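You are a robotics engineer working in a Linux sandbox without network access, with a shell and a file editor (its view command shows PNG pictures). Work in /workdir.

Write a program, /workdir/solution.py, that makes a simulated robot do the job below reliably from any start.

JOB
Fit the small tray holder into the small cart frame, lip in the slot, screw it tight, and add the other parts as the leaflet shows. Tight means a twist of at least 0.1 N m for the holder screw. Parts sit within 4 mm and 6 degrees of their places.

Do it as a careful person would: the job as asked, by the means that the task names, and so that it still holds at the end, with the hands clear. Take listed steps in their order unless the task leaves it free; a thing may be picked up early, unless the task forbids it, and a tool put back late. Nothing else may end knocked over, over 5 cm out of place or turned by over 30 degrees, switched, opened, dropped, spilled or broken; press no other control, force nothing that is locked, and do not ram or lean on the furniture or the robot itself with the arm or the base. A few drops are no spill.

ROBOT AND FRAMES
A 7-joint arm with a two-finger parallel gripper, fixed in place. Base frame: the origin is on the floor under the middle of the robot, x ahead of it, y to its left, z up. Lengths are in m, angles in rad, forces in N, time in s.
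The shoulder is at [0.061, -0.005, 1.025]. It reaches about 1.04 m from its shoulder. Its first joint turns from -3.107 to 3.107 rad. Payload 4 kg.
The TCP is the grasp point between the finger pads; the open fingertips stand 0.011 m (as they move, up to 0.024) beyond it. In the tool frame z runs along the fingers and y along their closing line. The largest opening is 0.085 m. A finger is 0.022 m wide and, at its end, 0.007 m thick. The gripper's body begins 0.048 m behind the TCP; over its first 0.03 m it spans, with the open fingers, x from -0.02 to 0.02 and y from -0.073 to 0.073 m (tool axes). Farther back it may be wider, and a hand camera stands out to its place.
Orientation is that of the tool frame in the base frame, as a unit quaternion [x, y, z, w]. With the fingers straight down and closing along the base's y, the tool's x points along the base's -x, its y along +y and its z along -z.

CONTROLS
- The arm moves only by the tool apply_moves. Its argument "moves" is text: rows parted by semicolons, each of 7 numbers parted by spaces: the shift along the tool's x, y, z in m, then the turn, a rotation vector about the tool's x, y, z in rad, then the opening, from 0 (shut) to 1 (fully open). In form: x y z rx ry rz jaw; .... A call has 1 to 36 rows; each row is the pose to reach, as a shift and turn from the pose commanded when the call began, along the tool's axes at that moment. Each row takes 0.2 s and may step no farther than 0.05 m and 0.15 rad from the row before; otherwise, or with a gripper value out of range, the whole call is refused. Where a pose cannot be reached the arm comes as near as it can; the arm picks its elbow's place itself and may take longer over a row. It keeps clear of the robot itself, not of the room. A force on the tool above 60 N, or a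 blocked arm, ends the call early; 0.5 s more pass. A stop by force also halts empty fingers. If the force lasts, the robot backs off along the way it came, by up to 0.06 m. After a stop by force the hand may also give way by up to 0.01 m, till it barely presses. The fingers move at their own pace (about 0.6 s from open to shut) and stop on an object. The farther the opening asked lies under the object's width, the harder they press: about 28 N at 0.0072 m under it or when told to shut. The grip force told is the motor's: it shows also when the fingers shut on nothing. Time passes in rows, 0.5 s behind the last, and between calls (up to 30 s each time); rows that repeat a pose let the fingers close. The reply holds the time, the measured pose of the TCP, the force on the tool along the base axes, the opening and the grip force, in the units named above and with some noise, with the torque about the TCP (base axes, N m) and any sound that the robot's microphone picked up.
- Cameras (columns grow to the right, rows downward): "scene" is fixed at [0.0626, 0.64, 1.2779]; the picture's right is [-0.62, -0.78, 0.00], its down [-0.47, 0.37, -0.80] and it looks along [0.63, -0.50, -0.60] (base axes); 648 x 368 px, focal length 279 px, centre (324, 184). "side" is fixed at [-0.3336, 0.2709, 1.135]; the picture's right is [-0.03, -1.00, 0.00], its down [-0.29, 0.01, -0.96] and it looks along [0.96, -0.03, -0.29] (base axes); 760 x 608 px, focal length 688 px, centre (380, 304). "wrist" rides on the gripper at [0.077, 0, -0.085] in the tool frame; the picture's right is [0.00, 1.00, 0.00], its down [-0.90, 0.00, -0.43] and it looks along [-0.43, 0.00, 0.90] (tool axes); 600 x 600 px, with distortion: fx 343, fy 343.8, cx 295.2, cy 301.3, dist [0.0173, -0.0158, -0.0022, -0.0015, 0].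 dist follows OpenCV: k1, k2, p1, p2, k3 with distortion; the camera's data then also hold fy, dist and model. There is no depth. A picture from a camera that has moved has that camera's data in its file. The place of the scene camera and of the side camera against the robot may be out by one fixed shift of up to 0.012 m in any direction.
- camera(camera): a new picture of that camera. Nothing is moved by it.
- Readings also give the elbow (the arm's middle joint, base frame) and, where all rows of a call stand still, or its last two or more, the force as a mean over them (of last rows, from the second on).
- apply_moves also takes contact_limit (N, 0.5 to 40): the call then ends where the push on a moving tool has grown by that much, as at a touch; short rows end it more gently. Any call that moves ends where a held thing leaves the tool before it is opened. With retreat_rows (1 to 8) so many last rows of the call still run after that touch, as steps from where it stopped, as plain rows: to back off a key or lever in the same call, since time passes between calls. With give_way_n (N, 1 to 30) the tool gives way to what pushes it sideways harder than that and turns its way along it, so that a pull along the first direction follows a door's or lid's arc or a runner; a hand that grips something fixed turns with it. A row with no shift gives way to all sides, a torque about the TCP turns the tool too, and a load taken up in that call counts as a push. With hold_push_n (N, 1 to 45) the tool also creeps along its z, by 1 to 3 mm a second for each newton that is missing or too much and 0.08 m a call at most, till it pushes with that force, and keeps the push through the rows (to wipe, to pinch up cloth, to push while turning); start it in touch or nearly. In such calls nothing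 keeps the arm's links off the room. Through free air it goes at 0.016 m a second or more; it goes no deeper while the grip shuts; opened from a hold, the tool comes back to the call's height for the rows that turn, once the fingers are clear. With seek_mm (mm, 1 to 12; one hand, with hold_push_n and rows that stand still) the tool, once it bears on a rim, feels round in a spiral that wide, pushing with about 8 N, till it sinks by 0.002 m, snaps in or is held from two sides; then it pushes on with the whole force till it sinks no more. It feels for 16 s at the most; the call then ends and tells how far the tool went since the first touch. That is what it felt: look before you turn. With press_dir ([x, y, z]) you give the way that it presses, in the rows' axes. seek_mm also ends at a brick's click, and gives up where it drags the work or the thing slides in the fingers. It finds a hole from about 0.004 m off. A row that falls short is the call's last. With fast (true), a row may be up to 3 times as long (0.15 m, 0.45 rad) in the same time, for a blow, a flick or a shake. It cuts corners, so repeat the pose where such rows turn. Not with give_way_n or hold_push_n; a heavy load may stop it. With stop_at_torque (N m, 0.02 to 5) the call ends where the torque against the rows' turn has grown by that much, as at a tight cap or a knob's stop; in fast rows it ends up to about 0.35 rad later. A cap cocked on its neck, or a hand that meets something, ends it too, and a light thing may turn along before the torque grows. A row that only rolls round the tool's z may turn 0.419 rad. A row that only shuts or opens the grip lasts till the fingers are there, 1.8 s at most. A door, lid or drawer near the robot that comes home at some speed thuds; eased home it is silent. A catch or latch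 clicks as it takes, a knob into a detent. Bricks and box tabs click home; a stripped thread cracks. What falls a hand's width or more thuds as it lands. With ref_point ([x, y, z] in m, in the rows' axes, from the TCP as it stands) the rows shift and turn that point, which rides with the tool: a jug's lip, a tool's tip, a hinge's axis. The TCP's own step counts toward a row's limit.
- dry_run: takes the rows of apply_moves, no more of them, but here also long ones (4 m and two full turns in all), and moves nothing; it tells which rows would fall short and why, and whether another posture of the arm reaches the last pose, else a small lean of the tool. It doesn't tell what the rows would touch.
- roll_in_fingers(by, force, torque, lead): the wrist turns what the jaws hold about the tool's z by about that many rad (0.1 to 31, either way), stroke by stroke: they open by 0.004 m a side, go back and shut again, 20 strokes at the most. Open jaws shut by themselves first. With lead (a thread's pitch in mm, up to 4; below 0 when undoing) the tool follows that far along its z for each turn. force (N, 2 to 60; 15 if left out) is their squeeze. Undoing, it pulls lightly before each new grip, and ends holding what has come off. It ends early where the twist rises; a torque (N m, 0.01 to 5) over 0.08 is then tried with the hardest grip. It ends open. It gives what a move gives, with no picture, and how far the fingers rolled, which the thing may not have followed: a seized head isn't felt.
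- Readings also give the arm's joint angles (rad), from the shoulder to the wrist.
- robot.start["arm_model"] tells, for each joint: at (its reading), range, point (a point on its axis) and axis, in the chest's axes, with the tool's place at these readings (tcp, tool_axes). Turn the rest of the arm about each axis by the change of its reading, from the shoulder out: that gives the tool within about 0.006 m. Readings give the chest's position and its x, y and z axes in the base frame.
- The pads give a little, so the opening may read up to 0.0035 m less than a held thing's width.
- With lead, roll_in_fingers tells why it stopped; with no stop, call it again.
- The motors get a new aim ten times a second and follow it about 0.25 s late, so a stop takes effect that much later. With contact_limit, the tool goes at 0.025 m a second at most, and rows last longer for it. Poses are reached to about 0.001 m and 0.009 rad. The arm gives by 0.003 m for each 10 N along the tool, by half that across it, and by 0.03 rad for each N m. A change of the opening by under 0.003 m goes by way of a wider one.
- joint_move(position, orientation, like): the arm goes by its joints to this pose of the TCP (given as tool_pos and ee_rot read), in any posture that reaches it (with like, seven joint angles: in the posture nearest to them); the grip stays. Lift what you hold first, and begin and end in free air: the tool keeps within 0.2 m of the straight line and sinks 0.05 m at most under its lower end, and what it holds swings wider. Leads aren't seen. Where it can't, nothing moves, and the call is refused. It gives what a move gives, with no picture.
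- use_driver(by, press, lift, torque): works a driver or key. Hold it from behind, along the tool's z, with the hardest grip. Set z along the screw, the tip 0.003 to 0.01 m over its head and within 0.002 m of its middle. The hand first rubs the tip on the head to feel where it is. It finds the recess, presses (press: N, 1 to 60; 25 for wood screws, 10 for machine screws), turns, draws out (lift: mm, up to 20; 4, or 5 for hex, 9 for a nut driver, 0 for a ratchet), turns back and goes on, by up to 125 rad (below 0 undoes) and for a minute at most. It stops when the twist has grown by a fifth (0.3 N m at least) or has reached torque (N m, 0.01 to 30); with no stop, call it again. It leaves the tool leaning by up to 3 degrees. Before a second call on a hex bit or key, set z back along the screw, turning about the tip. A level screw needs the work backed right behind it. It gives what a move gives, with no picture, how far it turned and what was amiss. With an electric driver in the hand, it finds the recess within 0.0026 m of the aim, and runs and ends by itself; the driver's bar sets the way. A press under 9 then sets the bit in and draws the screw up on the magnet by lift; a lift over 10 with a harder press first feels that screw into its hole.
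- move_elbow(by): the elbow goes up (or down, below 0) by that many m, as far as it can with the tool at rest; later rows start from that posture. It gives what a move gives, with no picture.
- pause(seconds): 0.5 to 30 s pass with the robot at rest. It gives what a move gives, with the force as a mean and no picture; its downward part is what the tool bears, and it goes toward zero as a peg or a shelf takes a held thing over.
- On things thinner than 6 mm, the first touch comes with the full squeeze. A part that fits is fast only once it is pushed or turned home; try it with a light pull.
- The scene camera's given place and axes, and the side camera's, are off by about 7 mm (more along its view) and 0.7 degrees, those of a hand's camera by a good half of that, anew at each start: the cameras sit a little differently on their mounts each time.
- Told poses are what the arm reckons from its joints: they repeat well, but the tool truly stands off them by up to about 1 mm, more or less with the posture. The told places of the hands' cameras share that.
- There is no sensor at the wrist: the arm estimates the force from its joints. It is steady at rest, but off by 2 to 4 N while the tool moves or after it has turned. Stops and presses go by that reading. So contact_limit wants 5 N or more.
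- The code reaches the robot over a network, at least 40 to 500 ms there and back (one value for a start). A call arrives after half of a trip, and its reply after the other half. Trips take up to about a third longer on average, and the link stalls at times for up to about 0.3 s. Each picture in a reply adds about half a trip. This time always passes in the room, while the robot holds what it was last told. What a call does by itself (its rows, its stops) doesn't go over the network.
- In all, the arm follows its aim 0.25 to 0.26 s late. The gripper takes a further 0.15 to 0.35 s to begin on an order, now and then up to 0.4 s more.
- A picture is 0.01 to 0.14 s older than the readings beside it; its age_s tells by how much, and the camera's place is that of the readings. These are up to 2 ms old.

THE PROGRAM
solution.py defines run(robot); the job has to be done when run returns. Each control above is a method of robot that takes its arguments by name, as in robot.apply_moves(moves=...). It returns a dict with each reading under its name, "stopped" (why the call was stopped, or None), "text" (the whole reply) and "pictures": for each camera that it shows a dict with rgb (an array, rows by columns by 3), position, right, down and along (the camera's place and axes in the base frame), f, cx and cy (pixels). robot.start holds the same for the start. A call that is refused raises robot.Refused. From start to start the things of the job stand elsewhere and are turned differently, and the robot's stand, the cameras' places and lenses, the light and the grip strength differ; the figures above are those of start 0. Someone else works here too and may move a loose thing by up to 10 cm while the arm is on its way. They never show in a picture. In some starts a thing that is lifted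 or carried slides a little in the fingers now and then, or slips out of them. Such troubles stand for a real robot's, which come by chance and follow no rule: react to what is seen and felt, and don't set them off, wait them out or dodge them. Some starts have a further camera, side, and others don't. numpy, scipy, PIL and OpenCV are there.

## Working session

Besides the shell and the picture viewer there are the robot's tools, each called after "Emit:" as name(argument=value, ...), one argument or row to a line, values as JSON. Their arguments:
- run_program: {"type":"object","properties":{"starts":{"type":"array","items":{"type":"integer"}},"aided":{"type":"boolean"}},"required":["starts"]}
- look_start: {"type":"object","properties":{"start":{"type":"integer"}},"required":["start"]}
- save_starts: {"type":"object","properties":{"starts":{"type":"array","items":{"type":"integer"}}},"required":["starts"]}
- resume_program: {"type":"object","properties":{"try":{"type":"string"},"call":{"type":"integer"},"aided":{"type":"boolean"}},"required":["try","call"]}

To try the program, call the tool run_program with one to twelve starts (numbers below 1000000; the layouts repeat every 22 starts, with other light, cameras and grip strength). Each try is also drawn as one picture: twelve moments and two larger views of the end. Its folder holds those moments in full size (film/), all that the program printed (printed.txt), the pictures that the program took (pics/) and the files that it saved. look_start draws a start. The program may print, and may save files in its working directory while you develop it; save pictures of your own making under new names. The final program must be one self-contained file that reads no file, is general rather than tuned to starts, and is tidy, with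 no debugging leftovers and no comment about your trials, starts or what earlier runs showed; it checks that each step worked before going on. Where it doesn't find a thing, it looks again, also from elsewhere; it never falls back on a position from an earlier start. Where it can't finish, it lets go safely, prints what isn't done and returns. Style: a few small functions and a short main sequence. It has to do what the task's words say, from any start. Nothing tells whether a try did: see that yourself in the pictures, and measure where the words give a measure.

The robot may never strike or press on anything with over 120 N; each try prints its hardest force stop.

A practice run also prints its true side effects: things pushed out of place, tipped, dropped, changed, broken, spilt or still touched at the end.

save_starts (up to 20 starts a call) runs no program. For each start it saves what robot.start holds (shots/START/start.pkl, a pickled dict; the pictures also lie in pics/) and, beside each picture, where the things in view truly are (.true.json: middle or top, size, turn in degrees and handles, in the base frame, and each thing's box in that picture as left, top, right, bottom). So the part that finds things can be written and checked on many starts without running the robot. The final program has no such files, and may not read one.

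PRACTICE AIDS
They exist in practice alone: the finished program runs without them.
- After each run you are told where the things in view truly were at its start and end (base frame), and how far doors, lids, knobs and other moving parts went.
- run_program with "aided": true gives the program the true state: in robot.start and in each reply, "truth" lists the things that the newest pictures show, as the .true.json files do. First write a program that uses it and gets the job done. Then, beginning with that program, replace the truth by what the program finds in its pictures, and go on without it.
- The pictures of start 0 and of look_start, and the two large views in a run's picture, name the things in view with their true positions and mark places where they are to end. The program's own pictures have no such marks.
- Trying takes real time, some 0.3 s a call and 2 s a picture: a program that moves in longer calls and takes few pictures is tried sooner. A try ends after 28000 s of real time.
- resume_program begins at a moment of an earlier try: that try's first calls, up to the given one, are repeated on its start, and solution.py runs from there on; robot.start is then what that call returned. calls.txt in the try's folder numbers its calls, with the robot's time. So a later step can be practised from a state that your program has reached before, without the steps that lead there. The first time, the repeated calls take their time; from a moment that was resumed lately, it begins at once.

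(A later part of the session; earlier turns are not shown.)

```bash
cd /workdir && cat dev/p3_view.py
```

```text
# ---------------------------------------------------------------- fitting shapes to pictures

class View:
    """One picture. `mount` is how the camera truly sits against its told place."""

    def __init__(self, picture, mount, blockers=()):
        self.told = np.eye(4)
        self.told[:3] = np.column_stack([picture[k] for k in ("right", "down", "along", "position")])
        self.mount, self.blockers = mount, list(blockers)
        self.focal = np.array([picture["f"], picture.get("fy", picture["f"])])
        self.centre = np.array([picture["cx"], picture["cy"]])
        self.dist = np.array(picture.get("dist", np.zeros(5)), float)
        self.rgb = np.asarray(picture["rgb"])
        red, green, blue = cv2.split(np.log(cv2.GaussianBlur(self.rgb.astype(np.float32), (0, 0), 0.7) + 25))
        self.tones = cv2.merge([np.exp((red + green + blue) / 3) / 130, 2 * (red - green), 2 * (green - blue)])

    @property
    def camera(self):
        return self.told @ self.mount

    def project(self, points):
        """Pixels of points; those behind the camera land outside the picture."""
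        local = apply(inv(self.camera), points)
        flat = local[..., :2] / np.maximum(local[..., 2:], 0.02 * norm(local)[..., None])
        x, y = np.moveaxis(np.clip(flat, -1, 1), -1, 0)
        k1, k2, p1, p2, k3 = self.dist
        r = x * x + y * y
        gain = r * (k1 + r * (k2 + r * k3))
        bend = [x * gain + 2 * p1 * x * y + p2 * (r + 2 * x * x), y * gain + p1 * (r + 2 * y * y) + 2 * p2 * x * y]
        return (flat + np.stack(bend, -1)) * self.focal + self.centre

    def uncovered(self, others):
        """A mask of the pixels that show neither the fingers nor one of the others."""
        mask = np.ones(self.rgb.shape[:2], np.float32)
        for shape, T in self.blockers + list(others):
            for solid in shape.solids:
                cv2.fillConvexPoly(mask, cv2.convexHull(self.project(apply(T, solid)).round().astype(np.int32)), 0)
        return cv2.erode(mask, np.ones((5, 5)), borderValue=0)

    def sees(self, points, others=()):
        pixels = self.project(points)
        seen = ((pixels > 4) & (pixels < np.array(self.rgb.shape[1::-1]) - 5)).all(-1)
        for shape, T in self.blockers + list(others):
            seen[seen] = ~shape.hides(apply(inv(T), points[seen]), apply(inv(T), self.camera[:3, 3]))
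        return seen

    def edges(self, shape, T, reach, others=()):
        """Outline points, their normals in the picture, and the place and strength of the edge found for each.

        The outline is first shifted as a whole to where it meets the most edges.
        """
        index = shape.outline(apply(inv(T), self.camera[:3, 3]))
        index = index[self.sees(apply(T, shape.points[index]), others)]
        points = shape.points[index]
        if not len(index):
            return points, np.zeros((0, 2)), np.zeros((0, 2)), np.zeros(0)
        pixels = self.project(apply(T, points))
        along = unit(self.project(apply(T, points + shape.tangents[index] * 0.1 * MM)) - pixels)
        across = along[:, ::-1] * [1, -1]
        offsets = np.arange(-2 * reach - 3, 2 * reach + 4) / 2
        lines = pixels[:, None] + offsets[:, None] * across[:, None]
        profile = np.mean([sample(self.tones, lines + k * along[:, None]) for k in (-1.5, 0, 1.5)], axis=0)
        slope = norm(profile[:, 2:] - profile[:, :-2])
        before, here, after, offsets = slope[:, :-2], slope[:, 1:-1], slope[:, 2:], offsets[2:-2]
        peaks = here * ((here >= before) & (here > after))
        each, moves = np.arange(len(index)), np.array(list(product(np.linspace(-reach, reach, 17), repeat=2)))
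        expected = np.clip(moves @ across.T, -reach, reach)
        support = np.minimum(here, 0.15)[each, np.rint(2 * (expected - offsets[0])).astype(int)].sum(1)
        expected = expected[(support * np.exp(-0.15 * (norm(moves) / reach) ** 2)).argmax()]
        spread = min(reach, 1 + np.ptp(pixels, axis=0).max() * reach / 200)
        best = each, (np.sqrt(peaks) * np.exp(-0.5 * ((offsets - expected[:, None]) / spread) ** 2)).argmax(1)
        fine = 0.25 * (after - before)[best] / np.maximum((2 * here - before - after)[best], 1e-6)
        shift = offsets[best[1]] + np.clip(fine, -0.25, 0.25)
        return points, across, pixels + shift[:, None] * across, peaks[best]


def sample(image, pixels):
    return cv2.remap(image, pixels.astype(np.float32), None, cv2.INTER_LINEAR, borderMode=cv2.BORDER_REPLICATE)


ON_BENCH = (10, 10, 0, 0, 0, 10)
RIGID = (0,) * 6


def fit(shape, T, views, others=(), play=ON_BENCH, about=None, reach=8, mount_play=RIGID):
    """Lay a shape's outline on the edges in the views; returns its pose and the share of outline confirmed.

    `play` is how far the pose may be off (mm along, degrees round the axes of `about`), and `mount_play`
    the same for the camera on its mount, which is corrected in place. Edges are sought within `reach` pixels.
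    """
    scale = np.r_[play, mount_play] * np.tile(np.repeat([MM, DEG], 3), 2)
    about = pose(T[:3, 3]) if about is None else about
    total, share = np.zeros(12), 0.0
    for pixels_off in [r for r in (24, 16, 12, 8, 8, 5, 5, 3, 3, 2, 2) if r <= reach]:
        slopes, misses, strengths = [], [], []
        for view in views:
            points, across, found, strength = view.edges(shape, T, pixels_off, others)
            points = apply(T, points)
            pixels = view.project(points)
            push = np.stack([((view.project(points + e * 1e-5) - pixels) * across).sum(1) / 1e-5 for e in np.eye(3)], 1)
            slopes.append(np.hstack([sign * part @ U[:3, :3] for sign, U in ((1, about), (-1, view.camera))
                                     for part in (push, np.cross(points - U[:3, 3], push))]))
            misses.append(((found - pixels) * across).sum(1))
            strengths.append(strength)
        slope, miss, strength = np.vstack(slopes) * scale, np.concatenate(misses), np.concatenate(strengths)
        if len(miss) < 10:
            return T, 0.0
        weight = np.clip(strength / 0.08, 0, 1) ** 2 / (1 + (3 * miss / pixels_off) ** 2)
        step = np.linalg.solve((slope.T * weight) @ slope + np.eye(12), (slope.T * weight) @ miss - total)
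        total += step
        step *= scale
        T = about @ pose(step[:3], step[3:6]) @ inv(about) @ T
        views[0].mount[:] = views[0].mount @ pose(step[6:9], step[9:])
        share = np.mean((abs(miss) < 1.2) & (strength > 0.035))
    return T, share


def plan_view(views, masks, grid, tint):
    """How much each point of a level grid differs from the bench by a tint, from 0 to 1."""
    total, weights = np.zeros(grid.shape[:2]), 0.05
    for view, mask in zip(views, masks):
        pixels, sight = view.project(grid), view.camera[:3, 3] - grid
        weight = sample(mask, pixels) * (sight[..., 2] / norm(sight) ** 2) ** 4
        if weight.any():
            value = sample(view.tones @ np.float32(tint), pixels)
            total += weight * np.clip(value - np.median(value[weight > 0.2 * weight.max()]), -0.1, 1)
            weights = weights + weight
    return np.float32(total / weights)


def stencil(shape, T, cell):
    """A filter that rewards a shape's footprint and penalises a band round it."""
    half = int(norm(apply(T, shape.points)[:, :2]).max() / cell) + 5
    inside = np.zeros((2 * half + 1,) * 2, np.float32)
    for solid in shape.solids:
        cv2.fillConvexPoly(inside, cv2.convexHull((apply(T, solid)[:, :2] / cell + half).round().astype(np.int32)), 1)
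    band = cv2.dilate(inside, cv2.getStructuringElement(cv2.MORPH_ELLIPSE, (9, 9))) - inside
    return inside / inside.sum() - band / band.sum()


def candidates(thing, rest, views, masks, area, count):
    """The likeliest poses, with scores, of a thing lying as in `rest` within an area (pose, half sizes)."""
    middle, half_x, half_y = area
    cell = np.clip(thing.shape.radius / 20, 1.5 * MM, 4 * MM)
    x, y = np.meshgrid(np.arange(-half_x, half_x, cell), np.arange(-half_y, half_y, cell))
    level = thing.level * apply(rest, thing.shape.points)[:, 2].max()
    plan = plan_view(views, masks, apply(middle, np.dstack([x, y, np.full_like(x, level)])), thing.tint)
    turns = [deg(z=a) @ rest for a in range(0, thing.symmetry if upright(rest) else 360, 6 if cell > 2 * MM else 15)]
    scores = np.array([cv2.filter2D(plan, -1, stencil(thing.shape, T, cell), borderType=cv2.BORDER_CONSTANT) for T in turns])
    best, turn = scores.max(0), scores.argmax(0)
    for _ in range(count):
        at = np.unravel_index(best.argmax(), best.shape)
        yield middle @ pose((x[at], y[at], 0)) @ turns[turn[at]], best[at]
        best[np.hypot(x - x[at], y - y[at]) < 12 * MM] = -1


def nearest_views(views, shape, T, others):
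    """The three views that show most of a shape."""
    points = apply(T, shape.points[::len(shape.points) // 40 + 1])
    return sorted(views, key=lambda v: -v.sees(points, others).sum() / norm((v.camera - T)[:3, 3]) ** 2)[:3]


def matches(thing, views, area, others):
    """Poses within an area that look like a thing, each with its share of outline confirmed and its score."""
    masks = [view.uncovered(others) for view in views]
    for rest in thing.rests:
        for T, score in candidates(thing, rest, views, masks, area, 5):
            near = nearest_views(views, thing.shape, T, others)
            for turn in range(0, thing.symmetry if upright(rest) else 1, 90):
                yield *fit(thing.shape, T @ deg(z=turn), near, others), score


def find(thing, views, area, others):
    """The pose of the best match for a thing, or None."""
    T, share, score = max(matches(thing, views, area, others), key=lambda match: match[1] * match[2])
    return T if share > 0.5 and share * score > thing.least else None
```

```bash
cd /workdir && cat dev/p4_arm.py dev/p5_things.py
```

```text
# ---------------------------------------------------------------- the arm

class Fault(Exception):
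    """A step did not work out."""


def need(condition, trouble):
    if not condition:
        raise Fault(trouble)


def fingertip(width):
    """How far the fingertips stand beyond the TCP (mm) at an opening (mm)."""
    return np.sqrt(57.15 ** 2 - (width / 2 - 5.4) ** 2) - 32.45


@lru_cache(None)
def fingers(width):
    h, t = width / 2, fingertip(width)
    return Shape(faint=mirrored(
        box(-11, 11, h, h + 7.5, t - 20, t), box(-11, 11, h, h + 14, t - 38, t - 22) + oblong(-11, 11, h, h + 7, t - 12),
        oblong(-14, 14, h, h + 18, t - 36) + oblong(-20, 20, h, h + 21, t - 44) + oblong(-14, 14, h, h + 32, t - 46)
        + oblong(-20, 20, 6, 24, -95) + box(-14, 14, 6, 68, -95, -62 - h / 3), axis=1)
        + [box(-20, 20, -40, 40, -95, -55), ring(39, -75) + ring(39, -100)], step=5)


WRIST = Shape(faint=[ring(40, -88) + ring(52, -97) + ring(52, -330), box(40, 104, -24, 24, -130, -76)], step=10)


def hand(T, width):
    return [(fingers(round(width)), T), (WRIST, T)]


def facing(heading):
    """Fingers straight down, with the camera toward a heading (degrees)."""
    return deg(z=heading) @ deg(x=180)


def polar(T):
    """A tool pose as azimuth, radius, height, roll against the azimuth, and lean about two axes."""
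    x, y, _ = T[:3, 3] - SHOULDER
    quat = Rotation.from_matrix((T @ facing(0))[:3, :3]).as_quat()
    azimuth, heading = np.arctan2(y, x), 2 * np.arctan2(quat[2], quat[3])
    return np.r_[azimuth, np.hypot(x, y), T[2, 3], wrap(heading - azimuth), turn_of(facing(heading / DEG).T @ T)[:2]]


def from_polar(azimuth, radius, height, roll, *lean):
    return (pose(SHOULDER * [1, 1, 0], azimuth * UP) @ pose((radius, 0, height))
            @ facing(roll / DEG) @ pose(turn=(*lean, 0)))


def reachable(T):
    """Whether the arm, elbow up, takes a tool pose well inside its joints' ranges."""
    wrist = T[:3, 3] - HAND_LENGTH * T[:3, 2] - SHOULDER
    span = norm(wrist)
    if not 0.258 < span < 0.728 or abs(polar(T)[3]) > 3.0:
        return False
    pitch = np.arccos(wrist[2] / span) + np.arccos((span ** 2 + FOREARM ** 2 - UPPER_ARM ** 2) / (2 * span * FOREARM))
    R = (pose(turn=np.arctan2(wrist[1], wrist[0]) * UP) @ pose(turn=(0, pitch, 0))).T @ T
    return abs(np.arctan2(R[1, 2], R[0, 2])) < 1.9 and R[2, 2] > np.cos(1.97) and abs(np.arctan2(R[2, 1], R[2, 0])) < 3.0


def viewpoint(point, distance, roll=0, lean=0):
    """A tool pose that shows a point from a distance (mm), leaning as near to `lean` as the arm reaches."""
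    x, y, _ = point - SHOULDER
    for more in sorted(range(-25, 61, 5), key=abs):
        T = (pose(point, np.arctan2(y, x) * UP) @ deg(y=-lean - more) @ facing(roll)
             @ mm(0.12 * distance - 77, 0, 85 - distance))
        if reachable(T):
            return T


class Arm:
    """Moves, grips and looks. `at` is the measured pose of the tool and `aim` the commanded one."""

    def __init__(self, robot):
        self.robot, self.mount, self.opening, self.aim, self.heard = robot, np.eye(4), 85, None, ""
        self.read(robot.start)

    def read(self, reply):
        self.at = pose(reply["tool_pos"], Rotation.from_quat(reply["ee_rot"]).as_rotvec())
        self.width, self.joints = reply["grip_width"] / MM, reply["joint angles"]
        self.heard += str(reply.get("heard") or "")
        aim = self.at if self.aim is None else self.aim
        self.aim = (pose(np.clip((aim - self.at)[:3, 3], -0.6 * MM, 0.6 * MM)) @ self.at
                    @ pose(turn=np.clip(turn_of(inv(self.at) @ aim), -0.006, 0.006)))
        return reply.get("stopped")

    def rows(self, poses, **options):
        steps = [inv(self.aim) @ T for T in poses]
        moves = "; ".join(" ".join(f"{v:.6f}" for v in (*T[:3, 3], *turn_of(T), self.opening / 85)) for T in steps)
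        reply = self.robot.apply_moves(moves=moves, **options)
        self.aim = poses[-1]
        return self.read(reply)

    def path(self, goal, step):
        """Poses that lead to the goal round the robot's column, without overwinding the wrist."""
        a, b = polar(self.aim), polar(goal)
        a[3] = b[3] + wrap(a[3] - b[3]) if abs(wrap(a[3] - b[3])) < 0.15 else self.joints[6] + wrap(a[3] - self.joints[6])
        change = b - a
        shift = norm(change[:3] * [max(a[1], b[1]), 1, 1])
        turn = np.hypot(change[0] + change[3], norm(change[4:]))
        count = int(max(shift / (step * MM), turn / 0.11)) + 1
        return [from_polar(*(a + change * k / count)) for k in range(1, count + 1)]

    def move(self, goal, step=35, **options):
        """Go toward a pose in steps of so many mm; returns why the arm stopped early, if it did."""
        poses = self.path(goal, step) + [goal]
        while poses:
            stopped = self.rows(poses[:26], **options)
            if stopped or len(poses) <= 26:
                return stopped
            need(norm((self.at - poses[25])[:3, 3]) < 0.1, "the way is out of reach")
            poses = self.path(goal, step) + [goal]

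    def go(self, goal, step=35, **options):
        """Go to a pose that has to be reached."""
        for _ in range(3):
            stopped = self.move(goal, step, **options)
            need(not stopped, stopped)
            if close(self.at, goal, 1.5, 1.2):
                return
        raise Fault("a pose is out of reach")

    def feel(self, goal, step, limit=8):
        """Go toward a pose until something is touched; returns how many mm are left."""
        left = np.inf
        while True:
            self.move(goal, step, contact_limit=limit)
            before, left = left, norm((self.at - goal)[:3, 3]) / MM
            if left < 1.5 or left > before - 2:
                return left

    def ease(self, goal, limit=10):
        """Go gently to a pose that has to be reached."""
        need(self.feel(goal, 5, limit) < 3, "the hand met something on its way")

    def seek_hole(self, goal):
        """Feel for a hole under the held thing and push it in; returns how many mm it stays over the goal."""
        self.rows([self.aim] * 3, hold_push_n=8, seek_mm=3, press_dir=(-UP @ self.aim[:3, :3]).tolist())
        gap = (self.at - goal)[2, 3] / MM
        self.rows([mm(z=3) @ self.aim])
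        return gap

    def snap_in(self, goal):
        """Press the held thing home, with the arm as a spring; returns whether it has snapped."""
        self.rows([mm(z=-depth) @ goal for depth in (0, 2, 4, 6, 8, 8, 8, 5, 2)])
        return "snap" in self.heard

    def swing(self, goal):
        """Go to a pose in free air by the joints, so that the elbow stands straight up."""
        azimuth, _, _, roll, *_ = polar(goal).tolist()
        reply = self.robot.joint_move(position=goal[:3, 3].tolist(), like=[azimuth, 0.4, 0, 1.4, 0, 1.3, roll],
                                      orientation=Rotation.from_matrix(goal[:3, :3]).as_quat().tolist())
        self.aim = goal
        self.read(reply)

    def jaw(self, opening):
        self.opening = opening
        self.rows([self.aim])
        return self.width

    def look(self):
        picture = self.robot.camera(camera="wrist")["pictures"]["wrist"]
        return View(picture, self.mount, hand(self.at, self.width)[:1])


# ---------------------------------------------------------------- the things and how to hold them

Grip = namedtuple("Grip", "tool width free squeeze cost")


def grips(point, headings, leans, width, free, squeeze=0, side=0, depth=0, cost=0):
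    """Holds with the fingertips at a point of a thing. The openings are in mm; `free` lets go of it."""
    return [Grip(mm(*point) @ facing(heading) @ deg(y=lean) @ mm(side * np.sign(lean), 0, depth - fingertip(width)),
                 width, free, squeeze, cost)
            for heading in headings for lean in sorted({*leans, *(-a for a in leans)})]


def wall_grips(x, y, z, width):
    """Holds on the four walls of a pan, firm enough to slide it over the bench."""
    return [grip for sign in (-1, 1) for point, headings in (((sign * x, 0, z), ACROSS_X), ((0, sign * y, z), ACROSS_Y))
            for lean in LEANS for grip in grips(point + UP * lean / 6, headings, [lean], width, width + 16)]


def low_grips(rest, z, width, free, height=1.3):
    """Holds on a lying thing, so far along its axis, with the fingers' lower corners just over the bench."""
    x, y, _ = apply(rest, (0, 0, z * MM))
    return [Grip(inv(rest) @ pose((x, y, height * MM)) @ facing(heading) @ mm(lean / 45 * 11 - corner) @ deg(y=lean)
                 @ mm(corner, 0, -fingertip(width)), width, free, 0, 0)
            for heading in ACROSS_Y for corner in (-11, 11) for lean in np.sign(corner) * np.array([0, 15, 32, 42, 52, 60])]


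def lying(shape, tilt):
    points = apply(deg(y=tilt), shape.points)
    return pose(-np.r_[(points.min(0) + points.max(0))[:2] / 2, points[:, 2].min()]) @ deg(y=tilt)


@dataclass(eq=False)
class Thing:
    name: str
    shape: Shape
    symmetry: int = 360              # degrees after which it looks the same
    rests: tuple = (np.eye(4),)      # how it may lie on the bench
    tint: tuple = (0, -0.6, -1.1)    # how it differs from the bench: brightness, redness, yellowness
    level: float = 0.75              # the share of its height at which that shows best
    least: float = 0.12              # the weakest match that counts
    grips: tuple = ()
    drags: tuple = ()
    rise: float = 25                 # mm that take it out of its seat
    drop: float = 3                  # mm over its seat at which it may be let go
    parking: np.ndarray = None       # its hole in the wooden block
    pose: np.ndarray = None
    home: np.ndarray = None          # where it was first taken from
    seated: bool = False


ACROSS_Y, ACROSS_X, ROUND, LEANS = (0, 180), (90, 270), range(0, 360, 15), (0, 10, 20, 30, 40)
ACROSS_CORNERS = [a + sign * b for a in ACROSS_Y for sign in (-1, 1) for b in (22, 38, 55)]
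SCREW_HOLES = mm(-58, -99, 75), mm(58, -99, 75)
CLIP_HOLE = mm(106, 0, 75.4)
DRIVER_STAND = mm(106, 0, 0)
RUN_DOWN = mm(z=-5.7)
FROM_ABOVE = grips((0, 0, 17.5), ROUND, [0], 10.6, 22)
FROM_BEHIND = grips((0, 0, 156), ACROSS_Y, [0], 33, 52)


def catalogue():
    """All things, in the order in which they are sought."""
    screw, clip, driver = lying(SCREW, 82), lying(CLIP, 90), mm(z=-1.3) @ lying(DRIVER, 86.7)
    return [
        Thing("frame", FRAME, 90, tint=(-1, -0.5, -0.5)),
        Thing("block", BLOCK),
        Thing("leaflet", LEAFLET, 1, [deg(z=a) for a in (-8, -4, 0, 4, 8)], level=0, least=0),
        Thing("tray holder", HOLDER, drop=5, grips=grips((0, 91.2, 33.5), ACROSS_Y, (0, 8, 16, 28), 26, 38),
              drags=[grip for x in (-84, 84) for grip in grips((x, -40, 48), ACROSS_X, LEANS, 1.5, 18)]),
        Thing("drip tray", TRAY, drags=wall_grips(80.5, 75.5, 23.5, 1.5),
              grips=[grip for a in LEANS[:3] for grip in grips((0, -68, 32.5 + a / 6), ACROSS_Y, [a], 12, 28)]),
        Thing("grease cup", CUP, 180, drags=wall_grips(50.5, 40.5, 22, 9),
              grips=grips((0, 0, 7), ACROSS_Y, LEANS[:3], 48, 38, 56) + grips((0, 0, 7), ACROSS_X, LEANS[:3], 67, 57, 75)),
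        Thing("foil insert", FOIL, 180,
              grips=grips((0, 0, 8), ACROSS_Y, LEANS[:4], 43, 33, 50) + grips((0, 0, 8), ACROSS_X, LEANS[:4], 63, 53, 70)),
        Thing("screwdriver", DRIVER, 1, [driver], (0, -1.2, -0.3), rise=95, grips=low_grips(driver, 152, 33, 50, 3)),
        Thing("strainer", STRAINER, 1, tint=(0, 0, 1), level=0.35, parking=mm(68, 0, 7),
              grips=grips((0, 0, 17.5), ROUND, LEANS, 14, 27)),
        Thing("hose clip", CLIP, 180, (np.eye(4), clip), (0, 0.7, -0.3), parking=mm(18, 0, 5.4),
              grips=grips((0, 0, 23), ACROSS_X, LEANS, 17.4, 29) + grips((0, 0, 23), ACROSS_Y, LEANS, 27.4, 39)
              + grips((0, 0, 25), ACROSS_CORNERS, LEANS, 31, 40, cost=30) + low_grips(clip, 24, 27.4, 39)),
        *(Thing(name, SCREW, 1, (np.eye(4), screw), level=0.85, least=0.23, drop=2, parking=mm(x, 0, 4),
                grips=grips((0, 0, 17.5), ROUND, LEANS, 10.6, 22) + low_grips(screw, 19.5, 10.6, 22))
          for name, x in (("first screw", -28), ("second screw", -72)))]
```

```bash
cd /workdir && cat dev/p6_plan.py dev/p8_main.py dev/dbg.py dev/build.py
```

```text
# ---------------------------------------------------------------- planning

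CRUISE_Z = BENCH_Z + 122 * MM
STAND_OFF = mm(z=-45)
Way = namedtuple("Way", "cost slant")
Move = namedtuple("Move", "cost grip goal slant_out slant_in slide")
NO_WAY = Way(np.inf, UP)
SLANTS = np.array([(0.25, 0, 1), (-0.25, 0, 1), (0, 0.25, 1), (0, -0.25, 1)])


def collides(bodies, path, obstacles, margin):
    """Whether bodies that ride with the tool come within a margin (mm) of an obstacle along a path."""
    for (A, B), (shape, T), (other, U) in product(zip(path, path[1:]), bodies, obstacles):
        A, B = inv(U) @ A @ T, inv(U) @ B @ T
        a, b = apply(A, shape.middle), apply(B, shape.middle)
        if norm((a + b) / 2 - other.middle) < shape.radius + other.radius + norm(b - a) / 2 + margin * MM and (
                other.cuts(apply(A, shape.points), apply(B, shape.points), margin * MM).any()
                or shape.cuts(apply(inv(A), other.points), apply(inv(B), other.points), margin * MM).any()):
            return True
    return False


def lowest(bodies, T):
    return min(apply(T @ U, shape.points)[:, 2].min() for shape, U in bodies)


def cruise(T, bodies, slant=UP, over=None):
    """The pose, along a slant from the given one, at which the bodies pass over the frame, and over a thing."""
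    level = max(CRUISE_Z, apply(over.pose, over.shape.points)[:, 2].max() + 20 * MM if over else 0)
    return pose(max(0, level - lowest(bodies, T)) * slant) @ T


def high_place(T):
    """A pose like the given one, but high over the bench and near the robot."""
    azimuth, radius, _, roll, *lean = polar(T)
    return from_polar(azimuth, min(radius, 0.48), BENCH_Z + 0.33, np.clip(roll, -2.6, 2.6), *lean)


def strain(T):
    """How awkward a tool pose is, counted in degrees of lean."""
    return norm(polar(T)[4:]) / DEG + 1.5 * polar(T)[3] ** 2 if T[2, 2] < -0.45 and reachable(T) else np.inf


def access(thing, T, grip, others, seated, lifted=True):
    """The best way for the hand to come to a thing at a pose, and to leave with it."""
    tool, empty = T @ grip.tool, hand(np.eye(4), max(grip.free, grip.width))
    if strain(tool) == np.inf or lowest(hand(np.eye(4), grip.width), tool) < BENCH_Z + 0.3 * MM:
        return NO_WAY
    load, back, raised = [(thing.shape, inv(grip.tool))], tool @ STAND_OFF, mm(z=thing.rise) @ tool
    scrape = min(2, thing.shape.radius / MM / 20 - 1)
    if lifted and not seated and collides(load, [mm(z=4) @ tool, raised], others, scrape - 1):
        return NO_WAY
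    costs = {1.5: 40, 4: 15, 9: 0}
    for margin in list(costs):
        if collides(empty, [back, mm(z=margin + thing.drop * seated) @ tool, raised][:2 + lifted], others, margin):
            costs = {m: cost for m, cost in costs.items() if m < margin}
            break
    for margin, slant in product(reversed(costs), [UP, tool[:3, 2] / tool[2, 2], *SLANTS]):
        legs = [[back, cruise(back, empty, slant)], [raised, cruise(raised, empty + load, slant)]][:1 + lifted]
        if (all(reachable(U) for leg in legs for U in leg) and not any(collides(empty, leg, others, margin) for leg in legs)
                and not (lifted and collides(load, legs[1], others, scrape - 2 * seated))):
            return Way(strain(tool) + costs[margin] + grip.cost, slant)
    return NO_WAY


def carry(thing, start, goals, way):
    """The best move that lifts a thing from a pose to one of the goals."""
    first, best = [(strain(start @ grip.tool), grip) for grip in thing.grips], None
    pairs = [(cost + strain(goal @ grip.tool), grip, goal) for cost, grip in first if cost < np.inf for goal in goals]
    for least, grip, goal in sorted(pairs, key=lambda pair: pair[0]):
        bound = best.cost if best else np.inf
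        if least < bound and way(start, grip).cost < bound and way(start, grip).cost + way(goal, grip).cost < bound:
            out, end = way(start, grip), way(goal, grip)
            best = Move(out.cost + end.cost, grip, goal, out.slant, end.slant, False)
    return best


def track(start, goal):
    """Poses along the straight line between two poses."""
    return [pose(k * (goal - start)[:3, 3]) @ start @ pose(turn=k * turn_of(inv(start) @ goal)) for k in np.linspace(0, 1, 17)]


def slide(thing, goal, others):
    """The best move that slides a thing over the bench to a goal."""
    path = [mm(z=5) @ T for T in track(thing.pose, goal)[::2]]
    if not thing.drags or collides([(thing.shape, np.eye(4))], path[1:], others, 2):
        return None
    for grip in sorted([*thing.grips, *thing.drags], key=lambda g: strain(thing.pose @ g.tool) + strain(goal @ g.tool)):
        tools = [T @ grip.tool for T in path]
        if all(map(reachable, tools)) and not collides(hand(np.eye(4), grip.width), tools, others, 3):
            out, end = (access(thing, T, grip, others, False, lifted=False) for T in (thing.pose, goal))
            if out.cost + end.cost < np.inf:
                return Move(out.cost + end.cost, grip, goal, out.slant, end.slant, True)


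def free_spots(shape, T, others, room=10):
    """Poses on the bench round a given one where a shape has room, the nearest first."""
    middle, steps = apply(T, shape.middle), (0, 40, -40, 80, -80, 140, -140, 220, -220, 300, -300)
    for x, y, turn in sorted(product(steps, steps, (0, 30, -30, 60, -60, 90, -90)), key=lambda s: norm(np.array(s))):
        U = mm(x, y) @ pose(middle) @ deg(z=turn) @ pose(-middle) @ T
        if not collides([(shape, np.eye(4))], [U, mm(z=130) @ U], others, room):
            yield U


def plan(thing, goals, others, seated):
    """The moves that take a thing to one of the goals: directly, or with a change of grip on the bench."""
    known = {}

    def way(T, grip):
        key = (*np.rint((T @ grip.tool).ravel() * 1e4), grip.free)
        if key not in known:
            known[key] = access(thing, T, grip, others, thing.seated if T is thing.pose else seated and any(T is U for U in goals))
        return known[key]

    direct = carry(thing, thing.pose, goals, way)
    if direct:
        return [direct]
    near = goals[0] if thing.seated else thing.pose
    if not (thing.seated and seated) and (thing.parking is None or not upright(near)):
        for spot in islice(free_spots(thing.shape, near, others), 150):
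            last = carry(thing, spot, goals, way)
            first = last and (carry(thing, thing.pose, [spot], way) or slide(thing, spot, others))
            if first:
                return [first, last]
    return []


def turns(T, symmetry):
    """A pose, turned by multiples of so many degrees."""
    return [T @ deg(z=a) for a in range(0, 360, max(symmetry, 30))]


def steps(w):
    return [
        ("find the parts", w.take_stock),
        ("clear the frame", w.clear_frame),
        ("fit the holder", lambda: w.attempt(w.put, w.holder, w.frame, mm(z=47))),
        ("put in the first screw", lambda: w.attempt(w.start_screw, w.screws[0], SCREW_HOLES[0])),
        ("put in the second screw", lambda: w.attempt(w.start_screw, w.screws[1], SCREW_HOLES[1])),
        ("tighten the screws", lambda: w.attempt(w.drive_screws, w.driver)),
        ("put the screwdriver back", lambda: w.attempt(w.put_back, w.driver)),
        ("hang in the cup", lambda: w.attempt(w.put, w.cup, w.holder, mm(z=-26.8))),
        ("lay in the foil insert", lambda: w.attempt(w.put, w.foil, w.holder, mm(z=-25.3))),
        ("lay on the drip tray", lambda: w.attempt(w.put, w.tray, w.holder, mm(z=18.9))),
        ("put in the strainer", lambda: w.attempt(w.put, w.strainer, w.tray, mm(z=-5))),
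        ("push in the hose clip", lambda: w.attempt(w.put, w.clip, w.frame, CLIP_HOLE))]


def run(robot):
    worker = Worker(robot)
    todo = steps(worker)
    try:
        while todo:
            todo[0][1]()
            del todo[0]
    except (Fault, robot.Refused) as trouble:
        print(f"Stopped: {trouble}. Not done: {', '.join(name for name, _ in todo)}.")
    worker.withdraw()


# ---- dev only
import pickle,time,traceback,sys,os
np.set_printoptions(suppress=True,precision=1,linewidth=200)
W=None; LAST={}
def P6(T): return np.r_[T[:3,3]*1000,turn_of(T)/DEG]
def FP(T):
    U=inv(W.frame.pose)@T; return '%s y%.0f t%.1f'%((U[:3,3]*1000).round(1),np.arctan2(U[1,0],U[0,0])/DEG if abs(U[2,2])>.5 else np.arctan2(U[1,2],U[0,2])/DEG,np.arccos(min(1,abs(U[2,2])))/DEG)
class Spy:
    def __init__(s,r): s.r=r; s.n=0; s.start=r.start; s.Refused=r.Refused
    def __getattr__(s,k):
        def f(**kw):
            try: o=getattr(s.r,k)(**kw)
            except s.Refused as e: print('  @%d REFUSED'%s.n,k,e); FAULTS.append('@%d refused %s'%(s.n,k)); raise
            s.n+=1; LAST.update(o); LAST['n']=s.n
            if k in('roll_in_fingers','use_driver','move_elbow') or o.get('stopped') or 'seek_mm' in kw or any('sound' in q or 'heard' in q for q in o):
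                print('    @%d'%s.n,k,(apply(inv(W.frame.pose),o['tool_pos'])*1000).round(1) if 'tool_pos' in o and W.frame.pose is not None else '',o.get('ft_force'),o.get('grip_width'),{q:(v[:150 if k!='apply_moves' or q!='stopped' else 60] if isinstance(v,str) else v) for q,v in o.items() if v is not None and 'in row' not in q and q not in ('text','truth','pictures','elbow','chest axes','chest position','joint angles','ee_rot',"joints allow a turn about the tool's z of",'tool_pos','ft_force','wrist_torque','grip_width','gripper_force','mean force','stops so far','clock')})
            return o
        return f
def truth(th):
    key={'first screw':'r screw','second screw':'r screw','screwdriver':'driver'}.get(th.name,th.name)
    c=apply(th.pose,th.shape.middle); L=[t for t in LAST.get('truth',[]) if key in t['name']]
    if not L: return ''
    t=min(L,key=lambda t:norm(t['centre']-c)); return 'TRUE d%s t%d'%(((t['centre']-c)@W.frame.pose[:3,:3]*1000).round(1),t['tilt'])
_fit=fit
def fit(*a,**k):
    r=_fit(*a,**k); LAST.setdefault('shares',[]).append(r); return r
def wrap_(cls,name,after=None,before=None):
    f=getattr(cls,name)
    def g(s,*a,**k):
        b=before(s,*a,**k) if before else None
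        try: r=None; r=f(s,*a,**k); return r
        finally:
            if after: after(s,b,r,*a,**k)
    setattr(cls,name,g)
wrap_(Bench,'confirm',lambda s,b,r,th,*a,**k:print('   @%d confirm'%LAST['n'],th.name,'%.2f'%LAST['shares'][-1][1],'moved',P6(inv(b)@LAST['shares'][-1][0]),FP(th.pose),truth(th)),lambda s,th,*a,**k:th.pose)
def _h(s,b,r,*a,**k):
    th,g=b; print('   @%d hold'%LAST['n'],th.name,'w%.1f'%s.arm.width,['%.2f'%q[1] for q in LAST['shares']],P6(g.tool@inv(s.arm.at)@LAST['shares'][0][0]) if LAST['shares'] else '','USED '+str(P6(g.tool@inv(s.grip.tool))) if s.grip is not g else '',truth(th))
def _hb(s,*a,**k): LAST['shares']=[]; return s.held,s.grip
wrap_(Worker,'check_hold',_h,_hb)
wrap_(Worker,'pick',lambda s,b,r,*a,**k:print('   w %.1f f %.1f'%(s.arm.width,LAST['gripper_force'])),lambda s,th,g,*a,**k:print('  @%d pick'%LAST.get('n',0),th.name,FP(th.pose),'roll/lean',(polar(th.pose@g.tool)[3:]/DEG).round(),'w',g.width))
wrap_(Worker,'place',None,lambda s,goal,*a,**k:print('  @%d place'%LAST['n'],FP(goal),'roll/lean',(polar(goal@s.grip.tool)[3:]/DEG).round()))
wrap_(Worker,'release',None,lambda s,goal,*a,**k:print('   release at',FP(s.arm.at@inv(s.grip.tool))))
wrap_(Bench,'seek',lambda s,b,r,th:print('  @%d SEEK'%LAST['n'],th.name,FP(th.pose) if th.pose is not None else None))
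def _stop(s,th):
    if len(FAULTS)>=MAXF: raise RuntimeError('dev stop')
wrap_(Bench,'seek',None,_stop)
wrap_(Bench,'take_stock',lambda s,b,r:print(' F',P6(s.frame.pose),'M',P6(s.arm.mount)) if s.frame.pose is not None else 0)
CASES=[]
def case(kind,s,th): CASES.append(dict(kind=kind,n=LAST['n'],name=th.name,mount=s.arm.mount.copy(),at=s.arm.at,width=s.arm.width,poses=[t.pose for t in s.things],truth=LAST.get('truth'),tool=s.grip.tool if s.grip else None))
wrap_(Bench,'confirm',None,lambda s,th,*a,**k:case('confirm',s,th))
wrap_(Worker,'check_hold',None,lambda s,*a,**k:(case('hold',s,s.held),CASES[-1].update(n=LAST['n']+1)))
_m=matches
def matches(th,*a):
    R=sorted(_m(th,*a),key=lambda m:-m[1]*m[2])
    if W.frame.pose is not None:
        alt=[r for r in R if norm((r[0]-R[0][0])[:3,3])>.02]; print('   match',th.name,FP(R[0][0]),'%.2f/%.2f'%R[0][1:],'alt %.2f/%.2f'%alt[0][1:] if alt else '')
    return R
_F=Fault.__init__
FAULTS=[]
def _fi(s,*a): _F(s,*a); print('  @%d FAULT'%LAST.get('n',0),*a); FAULTS.append('@%d %s'%(LAST.get('n',0),str(a[0])[:60]))
Fault.__init__=_fi
_steps=steps; _run=run
def steps(w):
    global W; W=w; L=_steps(w)
    if STATE:
        st=pickle.loads(STATE); w.arm.mount[:]=st['mount']; w.arm.opening=min(85,w.arm.width); w.robot.n=st['n']
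        for t,d in zip(w.things,st['things']): t.__dict__.update(d)
        w.__dict__.update(st['extra'])
        L=L[[n for n,_ in L].index(st['step']):]
    def mk(n,f):
        def g():
            print('== %s @%d t=%.0f cpu=%.0f'%(n,w.robot.n,LAST.get('clock',0),time.process_time()))
            pickle.dump(dict(step=n,n=w.robot.n,mount=w.arm.mount,things=[{k:v for k,v in t.__dict__.items() if k in('pose','seated','home')} for t in w.things],extra={}),open('state_%03d.pkl'%w.robot.n,'wb'))
            f()
        return g
    return [(n,mk(n,f)) for n,f in L if not any(k in n for k in SKIP)]
def run(robot):
    import contextlib
    with open('log.txt','w') as f, contextlib.redirect_stdout(f): run2(robot)
    print('END calls',LAST['n'],FAULTS)
def run2(robot):
    if 'tool_pos' not in robot.start: robot.start.update(robot.pause(seconds=.5))
    try: _run(Spy(robot))
    except Exception: print('\n'.join(l for l in traceback.format_exc().splitlines() if '^' not in l and ' in g' not in l and 'r=None' not in l)[-350:]); FAULTS.append('CRASH')
    pickle.dump(CASES,open('cases.pkl','wb')); print('END calls',LAST['n'],'cpu %.0f'%time.process_time(),FAULTS)
import sys,glob
a=dict(x.split('=') for x in sys.argv[1:])
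s=''.join(open(f).read() for f in sorted(glob.glob('/workdir/dev/p[0-9]_*.py')))
if not a.get('final'):
    s+='\nMAXF=%s'%a.get('maxf',4)+'\nSTATE=%r\nSKIP=%r\n'%(open(a['state'],'rb').read() if 'state' in a else None,a['skip'].split(',') if 'skip' in a else [])+open('/workdir/dev/dbg.py').read()
    if 'extra' in a: s+=open(a['extra']).read()
open('/workdir/solution.py','w').write(s); compile(s,'s','exec')
```

```bash
cd /workdir && cat dev/p7_job.py
```

```text
# ---------------------------------------------------------------- looking round the bench

FRAME_LABEL = np.array([[(x, y, 83.7) for x in range(26, 62, 2)] for y in range(99, 109, 2)]) * MM
MOUNT_PLAY = (4, 4, 4, 0.5, 0.5, 0.5)
SURVEY = (-240, -50), (-470, -50), (-470, 200), (-240, 200), (0, 210), (260, 200), (490, 150), (490, -50), (260, -50), (0, -150)


class Bench:
    """Knows where the things are."""

    def __init__(self, robot):
        self.robot, self.arm, self.things = robot, Arm(robot), catalogue()
        (self.frame, self.block, self.leaflet, self.holder, self.tray, self.cup, self.foil,
         self.driver, self.strainer, self.clip, *self.screws) = self.things
        self.held = self.grip = self.origin = None
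        self.loose = list(SCREW_HOLES)

    def others(self, thing=None):
        known = [(t.shape, t.pose) for t in self.things if t.pose is not None and t is not thing]
        return known + [(SURROUNDS, self.frame.pose)]

    def bodies(self):
        """What rides with the tool."""
        return hand(np.eye(4), self.arm.width) + ([(self.held.shape, inv(self.grip.tool))] if self.held else [])

    def travel(self, goal):
        """Go to a pose in free air; by way of a high place near the robot if something is in between."""
        arm = self.arm
        path = [arm.aim] + arm.path(goal, 60)
        bodies = self.bodies() + hand(np.eye(4), arm.opening)[:self.held is None]
        if not all(map(reachable, path[1:])) or collides(bodies, path, self.others(self.held), 7):
            for T in (arm.aim, goal):
                stopped = arm.move(high_place(T))
                need(not stopped, stopped)
        stopped = arm.move(goal, 40)
        need(not stopped, stopped)
        if abs(arm.joints[2]) > 0.6:
            arm.read(self.robot.move_elbow(by=0.3))
        if not close(arm.at, goal, 1.5, 1.2):
            arm.go(goal)

    def look_at(self, point, distance, roll=0, lean=0):
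        """A list with one view of a point, or with none if the hand cannot get there."""
        T = viewpoint(point, distance, roll, lean)
        if T is None or collides(self.bodies(), [T, T], self.others(), 15):
            return []
        self.travel(T)
        return [self.arm.look()]

    def find_frame(self):
        """Find the frame, and tell its rear by the label there."""
        arm, frame, views = self.arm, self.frame, []

        def view_from_afar(point, distance):
            arm.swing(viewpoint(point, distance, lean=8))
            self.robot.pause(seconds=0.5)
            return arm.look()

        for azimuth in (30, -30, 0, 60, -60):
            views.append(view_from_afar(apply(deg(z=azimuth), (0.55, 0, BENCH_Z)), 500))
            T, share, _ = max(matches(frame, views, (pose((0.45, 0, BENCH_Z)), 0.45, 0.8), []), key=lambda match: match[2])
            if len(views) > 1 and viewpoint(T[:3, 3], 400) is not None:
                view = view_from_afar(T[:3, 3], 400)
                fits = [fit(FRAME, U, [view], play=(15, 15, 5, 0, 0, 5), reach=16) for U in turns(T, 90)]
                T, share = max(fits, key=lambda f: f[1] + 2 * sample(view.tones, view.project(apply(f[0], FRAME_LABEL)))[..., 0].std())
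                if share > 0.5:
                    frame.pose = pose((BENCH_Z - T[2, 3]) * UP) @ T
                    return view
        raise Fault("the frame is not to be seen")

    def take_stock(self):
        """Measure the frame from all sides, which also tells how the camera sits, and find everything else."""
        frame, views = self.frame, [self.find_frame()]
        for distance, roll, lean in ((300, 0, 32), (330, 0, -10), (330, 125, 0), (330, -125, 0)):
            views += self.look_at(apply(frame.pose, UP * 0.05), distance, roll, lean)
            frame.pose, _ = fit(FRAME, frame.pose, views, reach=16, mount_play=MOUNT_PLAY)
        for x, y in SURVEY:
            views += self.look_at((frame.pose @ mm(x, y))[:3, 3], 380)
        frame.pose, share = fit(FRAME, frame.pose, views, mount_play=MOUNT_PLAY)
        need(share > 0.5, "the frame could not be measured")
        block = frame.pose @ mm(-275, 100)
        self.block.pose, _ = fit(BLOCK, block, nearest_views(views, BLOCK, block, []), reach=16)
        for thing in self.things[2:]:
            area = (frame.pose @ mm(0, 300), 0.36, 0.2) if thing is self.leaflet else self.area()
            thing.pose = find(thing, views, area, self.others())
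        for thing in self.things[3:]:
            if thing.pose is None:
                self.seek(thing)

    def area(self):
        return self.frame.pose @ mm(0, 80), 0.59, 0.32

    def circle(self, point):
        """Views of a point from three sides."""
        return [view for roll, lean in ((-100, -12), (0, 22), (100, -12)) for view in self.look_at(point, 300, roll, lean)]

    def seek(self, thing):
        """Look for a thing anew: where it was last, then all over the bench."""
        points = [(self.frame.pose @ mm(x, y))[:3, 3] for x, y in ((0, 0), *SURVEY)]
        if thing.pose is not None:
            middle = apply(thing.pose, thing.shape.middle)
            points = [np.r_[middle[:2], BENCH_Z + 0.04]] + sorted(points, key=lambda point: norm(point - middle))
        self.arm.opening, others, views = 85, self.others(thing), []
        for point in points:
            views += self.circle(point)
            if views and thing.seated:
                T, share = fit(thing.shape, thing.pose, views, others, (5,) * 6, pose(middle), reach=16)
                thing.seated = share > 0.55
            if views and (thing.seated or (T := find(thing, views, self.area(), others)) is not None):
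                thing.pose = T
                return
        raise Fault(f"the {thing.name} is not to be seen")

    def confirm(self, thing, view, play=(4, 4, 0, 0, 0, 5), about=None, least=0.52):
        """Whether a view shows the thing where it is thought to be; if so, its pose is refined."""
        T, share = fit(thing.shape, thing.pose, [view], self.others(thing), play, about, reach=12)
        if share > least:
            thing.pose = T
        return share > least


# ---------------------------------------------------------------- handling

class Worker(Bench):
    def pick(self, thing, grip, slant=UP):
        arm = self.arm
        arm.opening = grip.free
        self.travel(cruise(thing.pose @ grip.tool @ STAND_OFF, hand(np.eye(4), grip.free), slant, thing))
        arm.ease(thing.pose @ grip.tool @ STAND_OFF)
        need(self.confirm(thing, arm.look()), f"the {thing.name} is not where it was")
        arm.go(thing.pose @ grip.tool @ STAND_OFF)
        need(arm.feel(thing.pose @ grip.tool, 3) < 2.5, f"something is in the way to the {thing.name}")
        need(arm.jaw(grip.squeeze) > 0.5 * grip.width, f"the fingers missed the {thing.name}")
        self.confirm(thing, arm.look())
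        self.held, self.grip = thing, grip._replace(tool=inv(thing.pose) @ arm.at)
        self.origin = thing.pose, self.frame if thing.seated else None
        thing.home = thing.pose if thing.home is None else thing.home

    def check_hold(self):
        """See that the held thing is still there, and how it sits in the fingers; returns the view."""
        arm, thing, view = self.arm, self.held, self.arm.look()
        thing.pose = was = arm.at @ inv(self.grip.tool)
        pads, others = arm.at @ mm(z=fingertip(arm.width) - 5), self.others(thing)
        share = fit(thing.shape, was, [view], others, (0.1, 0.1, 0.1, 0.1, 0.1, 0.1), pads, reach=3)[1]
        for slip in SLIPS:
            T, better = fit(thing.shape, pads @ slip @ inv(pads) @ was, [view], others, (thing.shape.radius * 20, 0.5, 3, 1, 6, 3), pads)
            if better > max(0.55, share + 0.15):
                thing.pose, self.grip, share = T, self.grip._replace(tool=inv(T) @ arm.at), better
        if arm.width < 0.5 * self.grip.width or (self.grip.squeeze and share < 0.45):
            self.held = None
            raise Fault(f"the {thing.name} left the fingers")
        return view

    def lift(self, slant=UP):
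        self.arm.ease(mm(z=self.held.rise) @ self.arm.aim, 15)
        self.held.seated = False
        self.arm.go(cruise(self.arm.aim, self.bodies(), slant), 15)

    def line_up(self, goal, base, height):
        """Hold the thing so many mm over its goal and look at both; returns the corrected goal."""
        self.arm.ease(mm(z=height + 5) @ goal @ self.grip.tool)
        view = self.check_hold()
        if base:
            seat = inv(base.pose) @ goal
            self.confirm(base, view, (1, 1, 0, 0, 0, 0.1), pose(goal[:3, 3]))
            goal = base.pose @ seat
        self.arm.go(mm(z=height) @ goal @ self.grip.tool, 5)
        return goal

    def place(self, goal, base=None, slant=UP):
        """Lower the held thing onto the bench, or into its seat in `base`, and let go."""
        arm, thing = self.arm, self.held
        self.travel(cruise(mm(z=thing.rise) @ goal @ self.grip.tool, self.bodies(), slant))
        self.check_hold()
        for _ in range(3):
            goal = self.line_up(goal, base, thing.rise - 5)
            arm.heard = ""
            gap = arm.feel(goal @ self.grip.tool, 2)
            if gap > thing.drop + 1.5 and thing.parking is not None:
                gap = arm.seek_hole(goal @ self.grip.tool)
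            if gap < thing.drop + 1.5 and ((thing, base) != (self.clip, self.frame) or arm.snap_in(goal @ self.grip.tool)):
                return self.release(goal, base is not None, slant)
        raise Fault(f"the {thing.name} does not go down into its place")

    def release(self, goal, seated, slant=UP):
        """Let go, draw back, and see that the thing stays at the goal."""
        arm, thing = self.arm, self.held
        arm.jaw(self.grip.free)
        thing.pose, thing.seated, self.held = goal, seated, None
        arm.go(arm.aim @ STAND_OFF, 8)
        middle = pose(thing.shape.middle)
        seen = self.confirm(thing, arm.look(), (3, 3, 0.5 * seated, seated, seated, 4), pose((goal @ middle)[:3, 3]))
        arm.go(cruise(arm.aim, self.bodies(), slant, thing), 20)
        slack = (3.5, 5) if seated and thing.symmetry > 1 else (7, 30)
        need(seen and close(thing.pose @ middle, goal @ middle, *slack), f"the {thing.name} does not sit as it should")

    def bring(self, thing, goals, base=None):
        """Take a thing to one of the goals; False if there is no way to do so."""
        for _ in range(3):
            moves = plan(thing, goals, self.others(thing), base is not None)
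            if not moves:
                return False
            move = moves[0]
            self.pick(thing, move.grip, move.slant_out)
            if move.slide:
                for T in track(self.arm.aim, mm(z=1) @ move.goal @ self.grip.tool)[4::4]:
                    self.arm.ease(T, 15)
                self.release(move.goal, False, move.slant_in)
            else:
                self.lift(move.slant_out)
                self.place(move.goal, base if len(moves) == 1 else None, move.slant_in)
            if len(moves) == 1:
                return True
        return False

    def set_aside(self, thing):
        """Take a thing out of the way: into its hole in the block if it has one, else to a free spot."""
        if thing.parking is not None:
            done = self.bring(thing, turns(self.block.pose @ thing.parking, 1), self.block)
        else:
            spots = (T for T in free_spots(thing.shape, thing.pose, self.others(thing), 25) if not self.in_frame(T))
            done = self.bring(thing, list(islice(spots, 20)))
        need(done, f"the hand cannot get at the {thing.name}")

    def in_frame(self, T):
        return T is not None and abs(apply(inv(self.frame.pose), T[:3, 3])[:2]).max() < 120 * MM

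    def put(self, thing, base, seat):
        """Put a thing into its seat in another."""
        if not self.bring(thing, turns(base.pose @ seat, thing.symmetry), base):
            need(not thing.seated, f"the hand cannot get at the {thing.name}")
            self.set_aside(thing)
            need(self.bring(thing, turns(base.pose @ seat, thing.symmetry), base), f"the {thing.name} cannot be brought in")

    def let_go(self):
        """Set down what is held, where it is safe, and draw the hand back."""
        arm, thing = self.arm, self.held
        with suppress(Fault, self.robot.Refused):
            if thing:
                self.check_hold()
                goals, base = ([self.origin[0]], self.origin[1])
                if thing.parking is not None and upright(goals[0]):
                    goals, base = turns(self.block.pose @ thing.parking, 1), self.block
                way, goal = min(((access(thing, T, self.grip, self.others(thing), True), T) for T in goals), key=lambda w: w[0].cost)
                arm.ease(cruise(arm.aim, self.bodies()))
                self.place(goal, base, way.slant)
        with suppress(Fault, self.robot.Refused):
            if self.held:
                arm.feel(pose((BENCH_Z - lowest(self.bodies(), arm.aim)) * UP) @ arm.aim, 3, 6)
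        if thing:
            thing.pose, self.held = arm.at @ inv(self.grip.tool) if self.held else thing.pose, None
            arm.jaw(self.grip.free)
        if lowest(self.bodies(), arm.aim) < CRUISE_Z - 2 * MM:
            arm.feel(arm.aim @ STAND_OFF, 5, 15)
            arm.feel(cruise(arm.aim, self.bodies(), arm.aim[:3, 2] / arm.aim[2, 2]), 5, 15)

    def withdraw(self):
        """Let go of everything and take the hand well clear of the work."""
        with suppress(Fault, self.robot.Refused):
            self.let_go()
            self.travel(high_place(self.arm.aim))

    def attempt(self, step, thing, *details):
        """Do a step with a thing; after a mishap, find the thing again and start over."""
        for tries in range(1, TRIES + 1):
            try:
                if tries > 1:
                    self.seek(thing)
                return step(thing, *details)
            except (Fault, self.robot.Refused):
                self.let_go()
                if tries == TRIES:
                    raise

    # ------------------------------------------------------------ the steps of the job

    def clear_frame(self):
        """Take out the parts that lie in the frame, where the holder would shut them in."""
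        def ease_of_grip(thing):
            return min(access(thing, thing.pose, grip, self.others(thing), False).cost for grip in thing.grips)

        while inside := [thing for thing in self.things if thing.grips and self.in_frame(thing.pose)]:
            self.attempt(self.set_aside, min(inside, key=ease_of_grip) if inside[1:] else inside[0])

    def start_screw(self, screw, hole):
        """Put a screw into its hole and run it down with the fingers."""
        if not (screw.seated and self.in_frame(screw.pose)):
            self.put(screw, self.frame, hole)
        self.pick(screw, min(FROM_ABOVE, key=lambda grip: strain(screw.pose @ grip.tool)))
        down = any(self.arm.read(self.robot.roll_in_fingers(by=14, force=15, torque=0.04, lead=1.0)) for _ in range(5))
        self.release(self.frame.pose @ hole @ RUN_DOWN, True)
        need(down, f"the {screw.name} does not run down")

    def tighten(self, hole):
        """Turn the screw in a hole with the held screwdriver until the twist is reached."""
        arm = self.arm
        head = min(turns(self.frame.pose @ hole @ RUN_DOWN @ mm(z=22), 1), key=lambda T: strain(T @ self.grip.tool))
        self.travel(cruise(head @ self.grip.tool, self.bodies()))
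        self.check_hold()
        for _ in range(4):
            head = self.line_up(head, self.frame, 6)
            stopped = arm.read(self.robot.use_driver(by=20, press=10, lift=4, torque=0.4))
            arm.ease(mm(z=15) @ arm.aim, 20)
            if "twist" in (stopped or ""):
                return
        raise Fault("a screw does not get tight")

    def drive_screws(self, driver):
        """Stand the screwdriver in the clip's hole, so that it can be taken from behind, and tighten the screws."""
        if self.loose:
            if not driver.seated:
                self.put(driver, self.frame, DRIVER_STAND)
            stand = max(turns(self.frame.pose @ DRIVER_STAND, 1), key=lambda T: T[:3, 0] @ driver.pose[:3, 0])
            self.pick(driver, min(FROM_BEHIND, key=lambda grip: strain(driver.pose @ grip.tool)))
            self.lift()
            while self.loose:
                self.tighten(self.loose[-1])
                self.loose.pop()
            self.place(stand, self.frame)

    def put_back(self, thing):
        if thing.seated or not close(thing.pose @ pose(thing.shape.middle), thing.home @ pose(thing.shape.middle), 20, 15):
            need(self.bring(thing, [thing.home]), f"the {thing.name} cannot be put back")


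SLIPS = [np.eye(4), mm(z=5), deg(y=12), deg(y=-12)]
TRIES = 5
```

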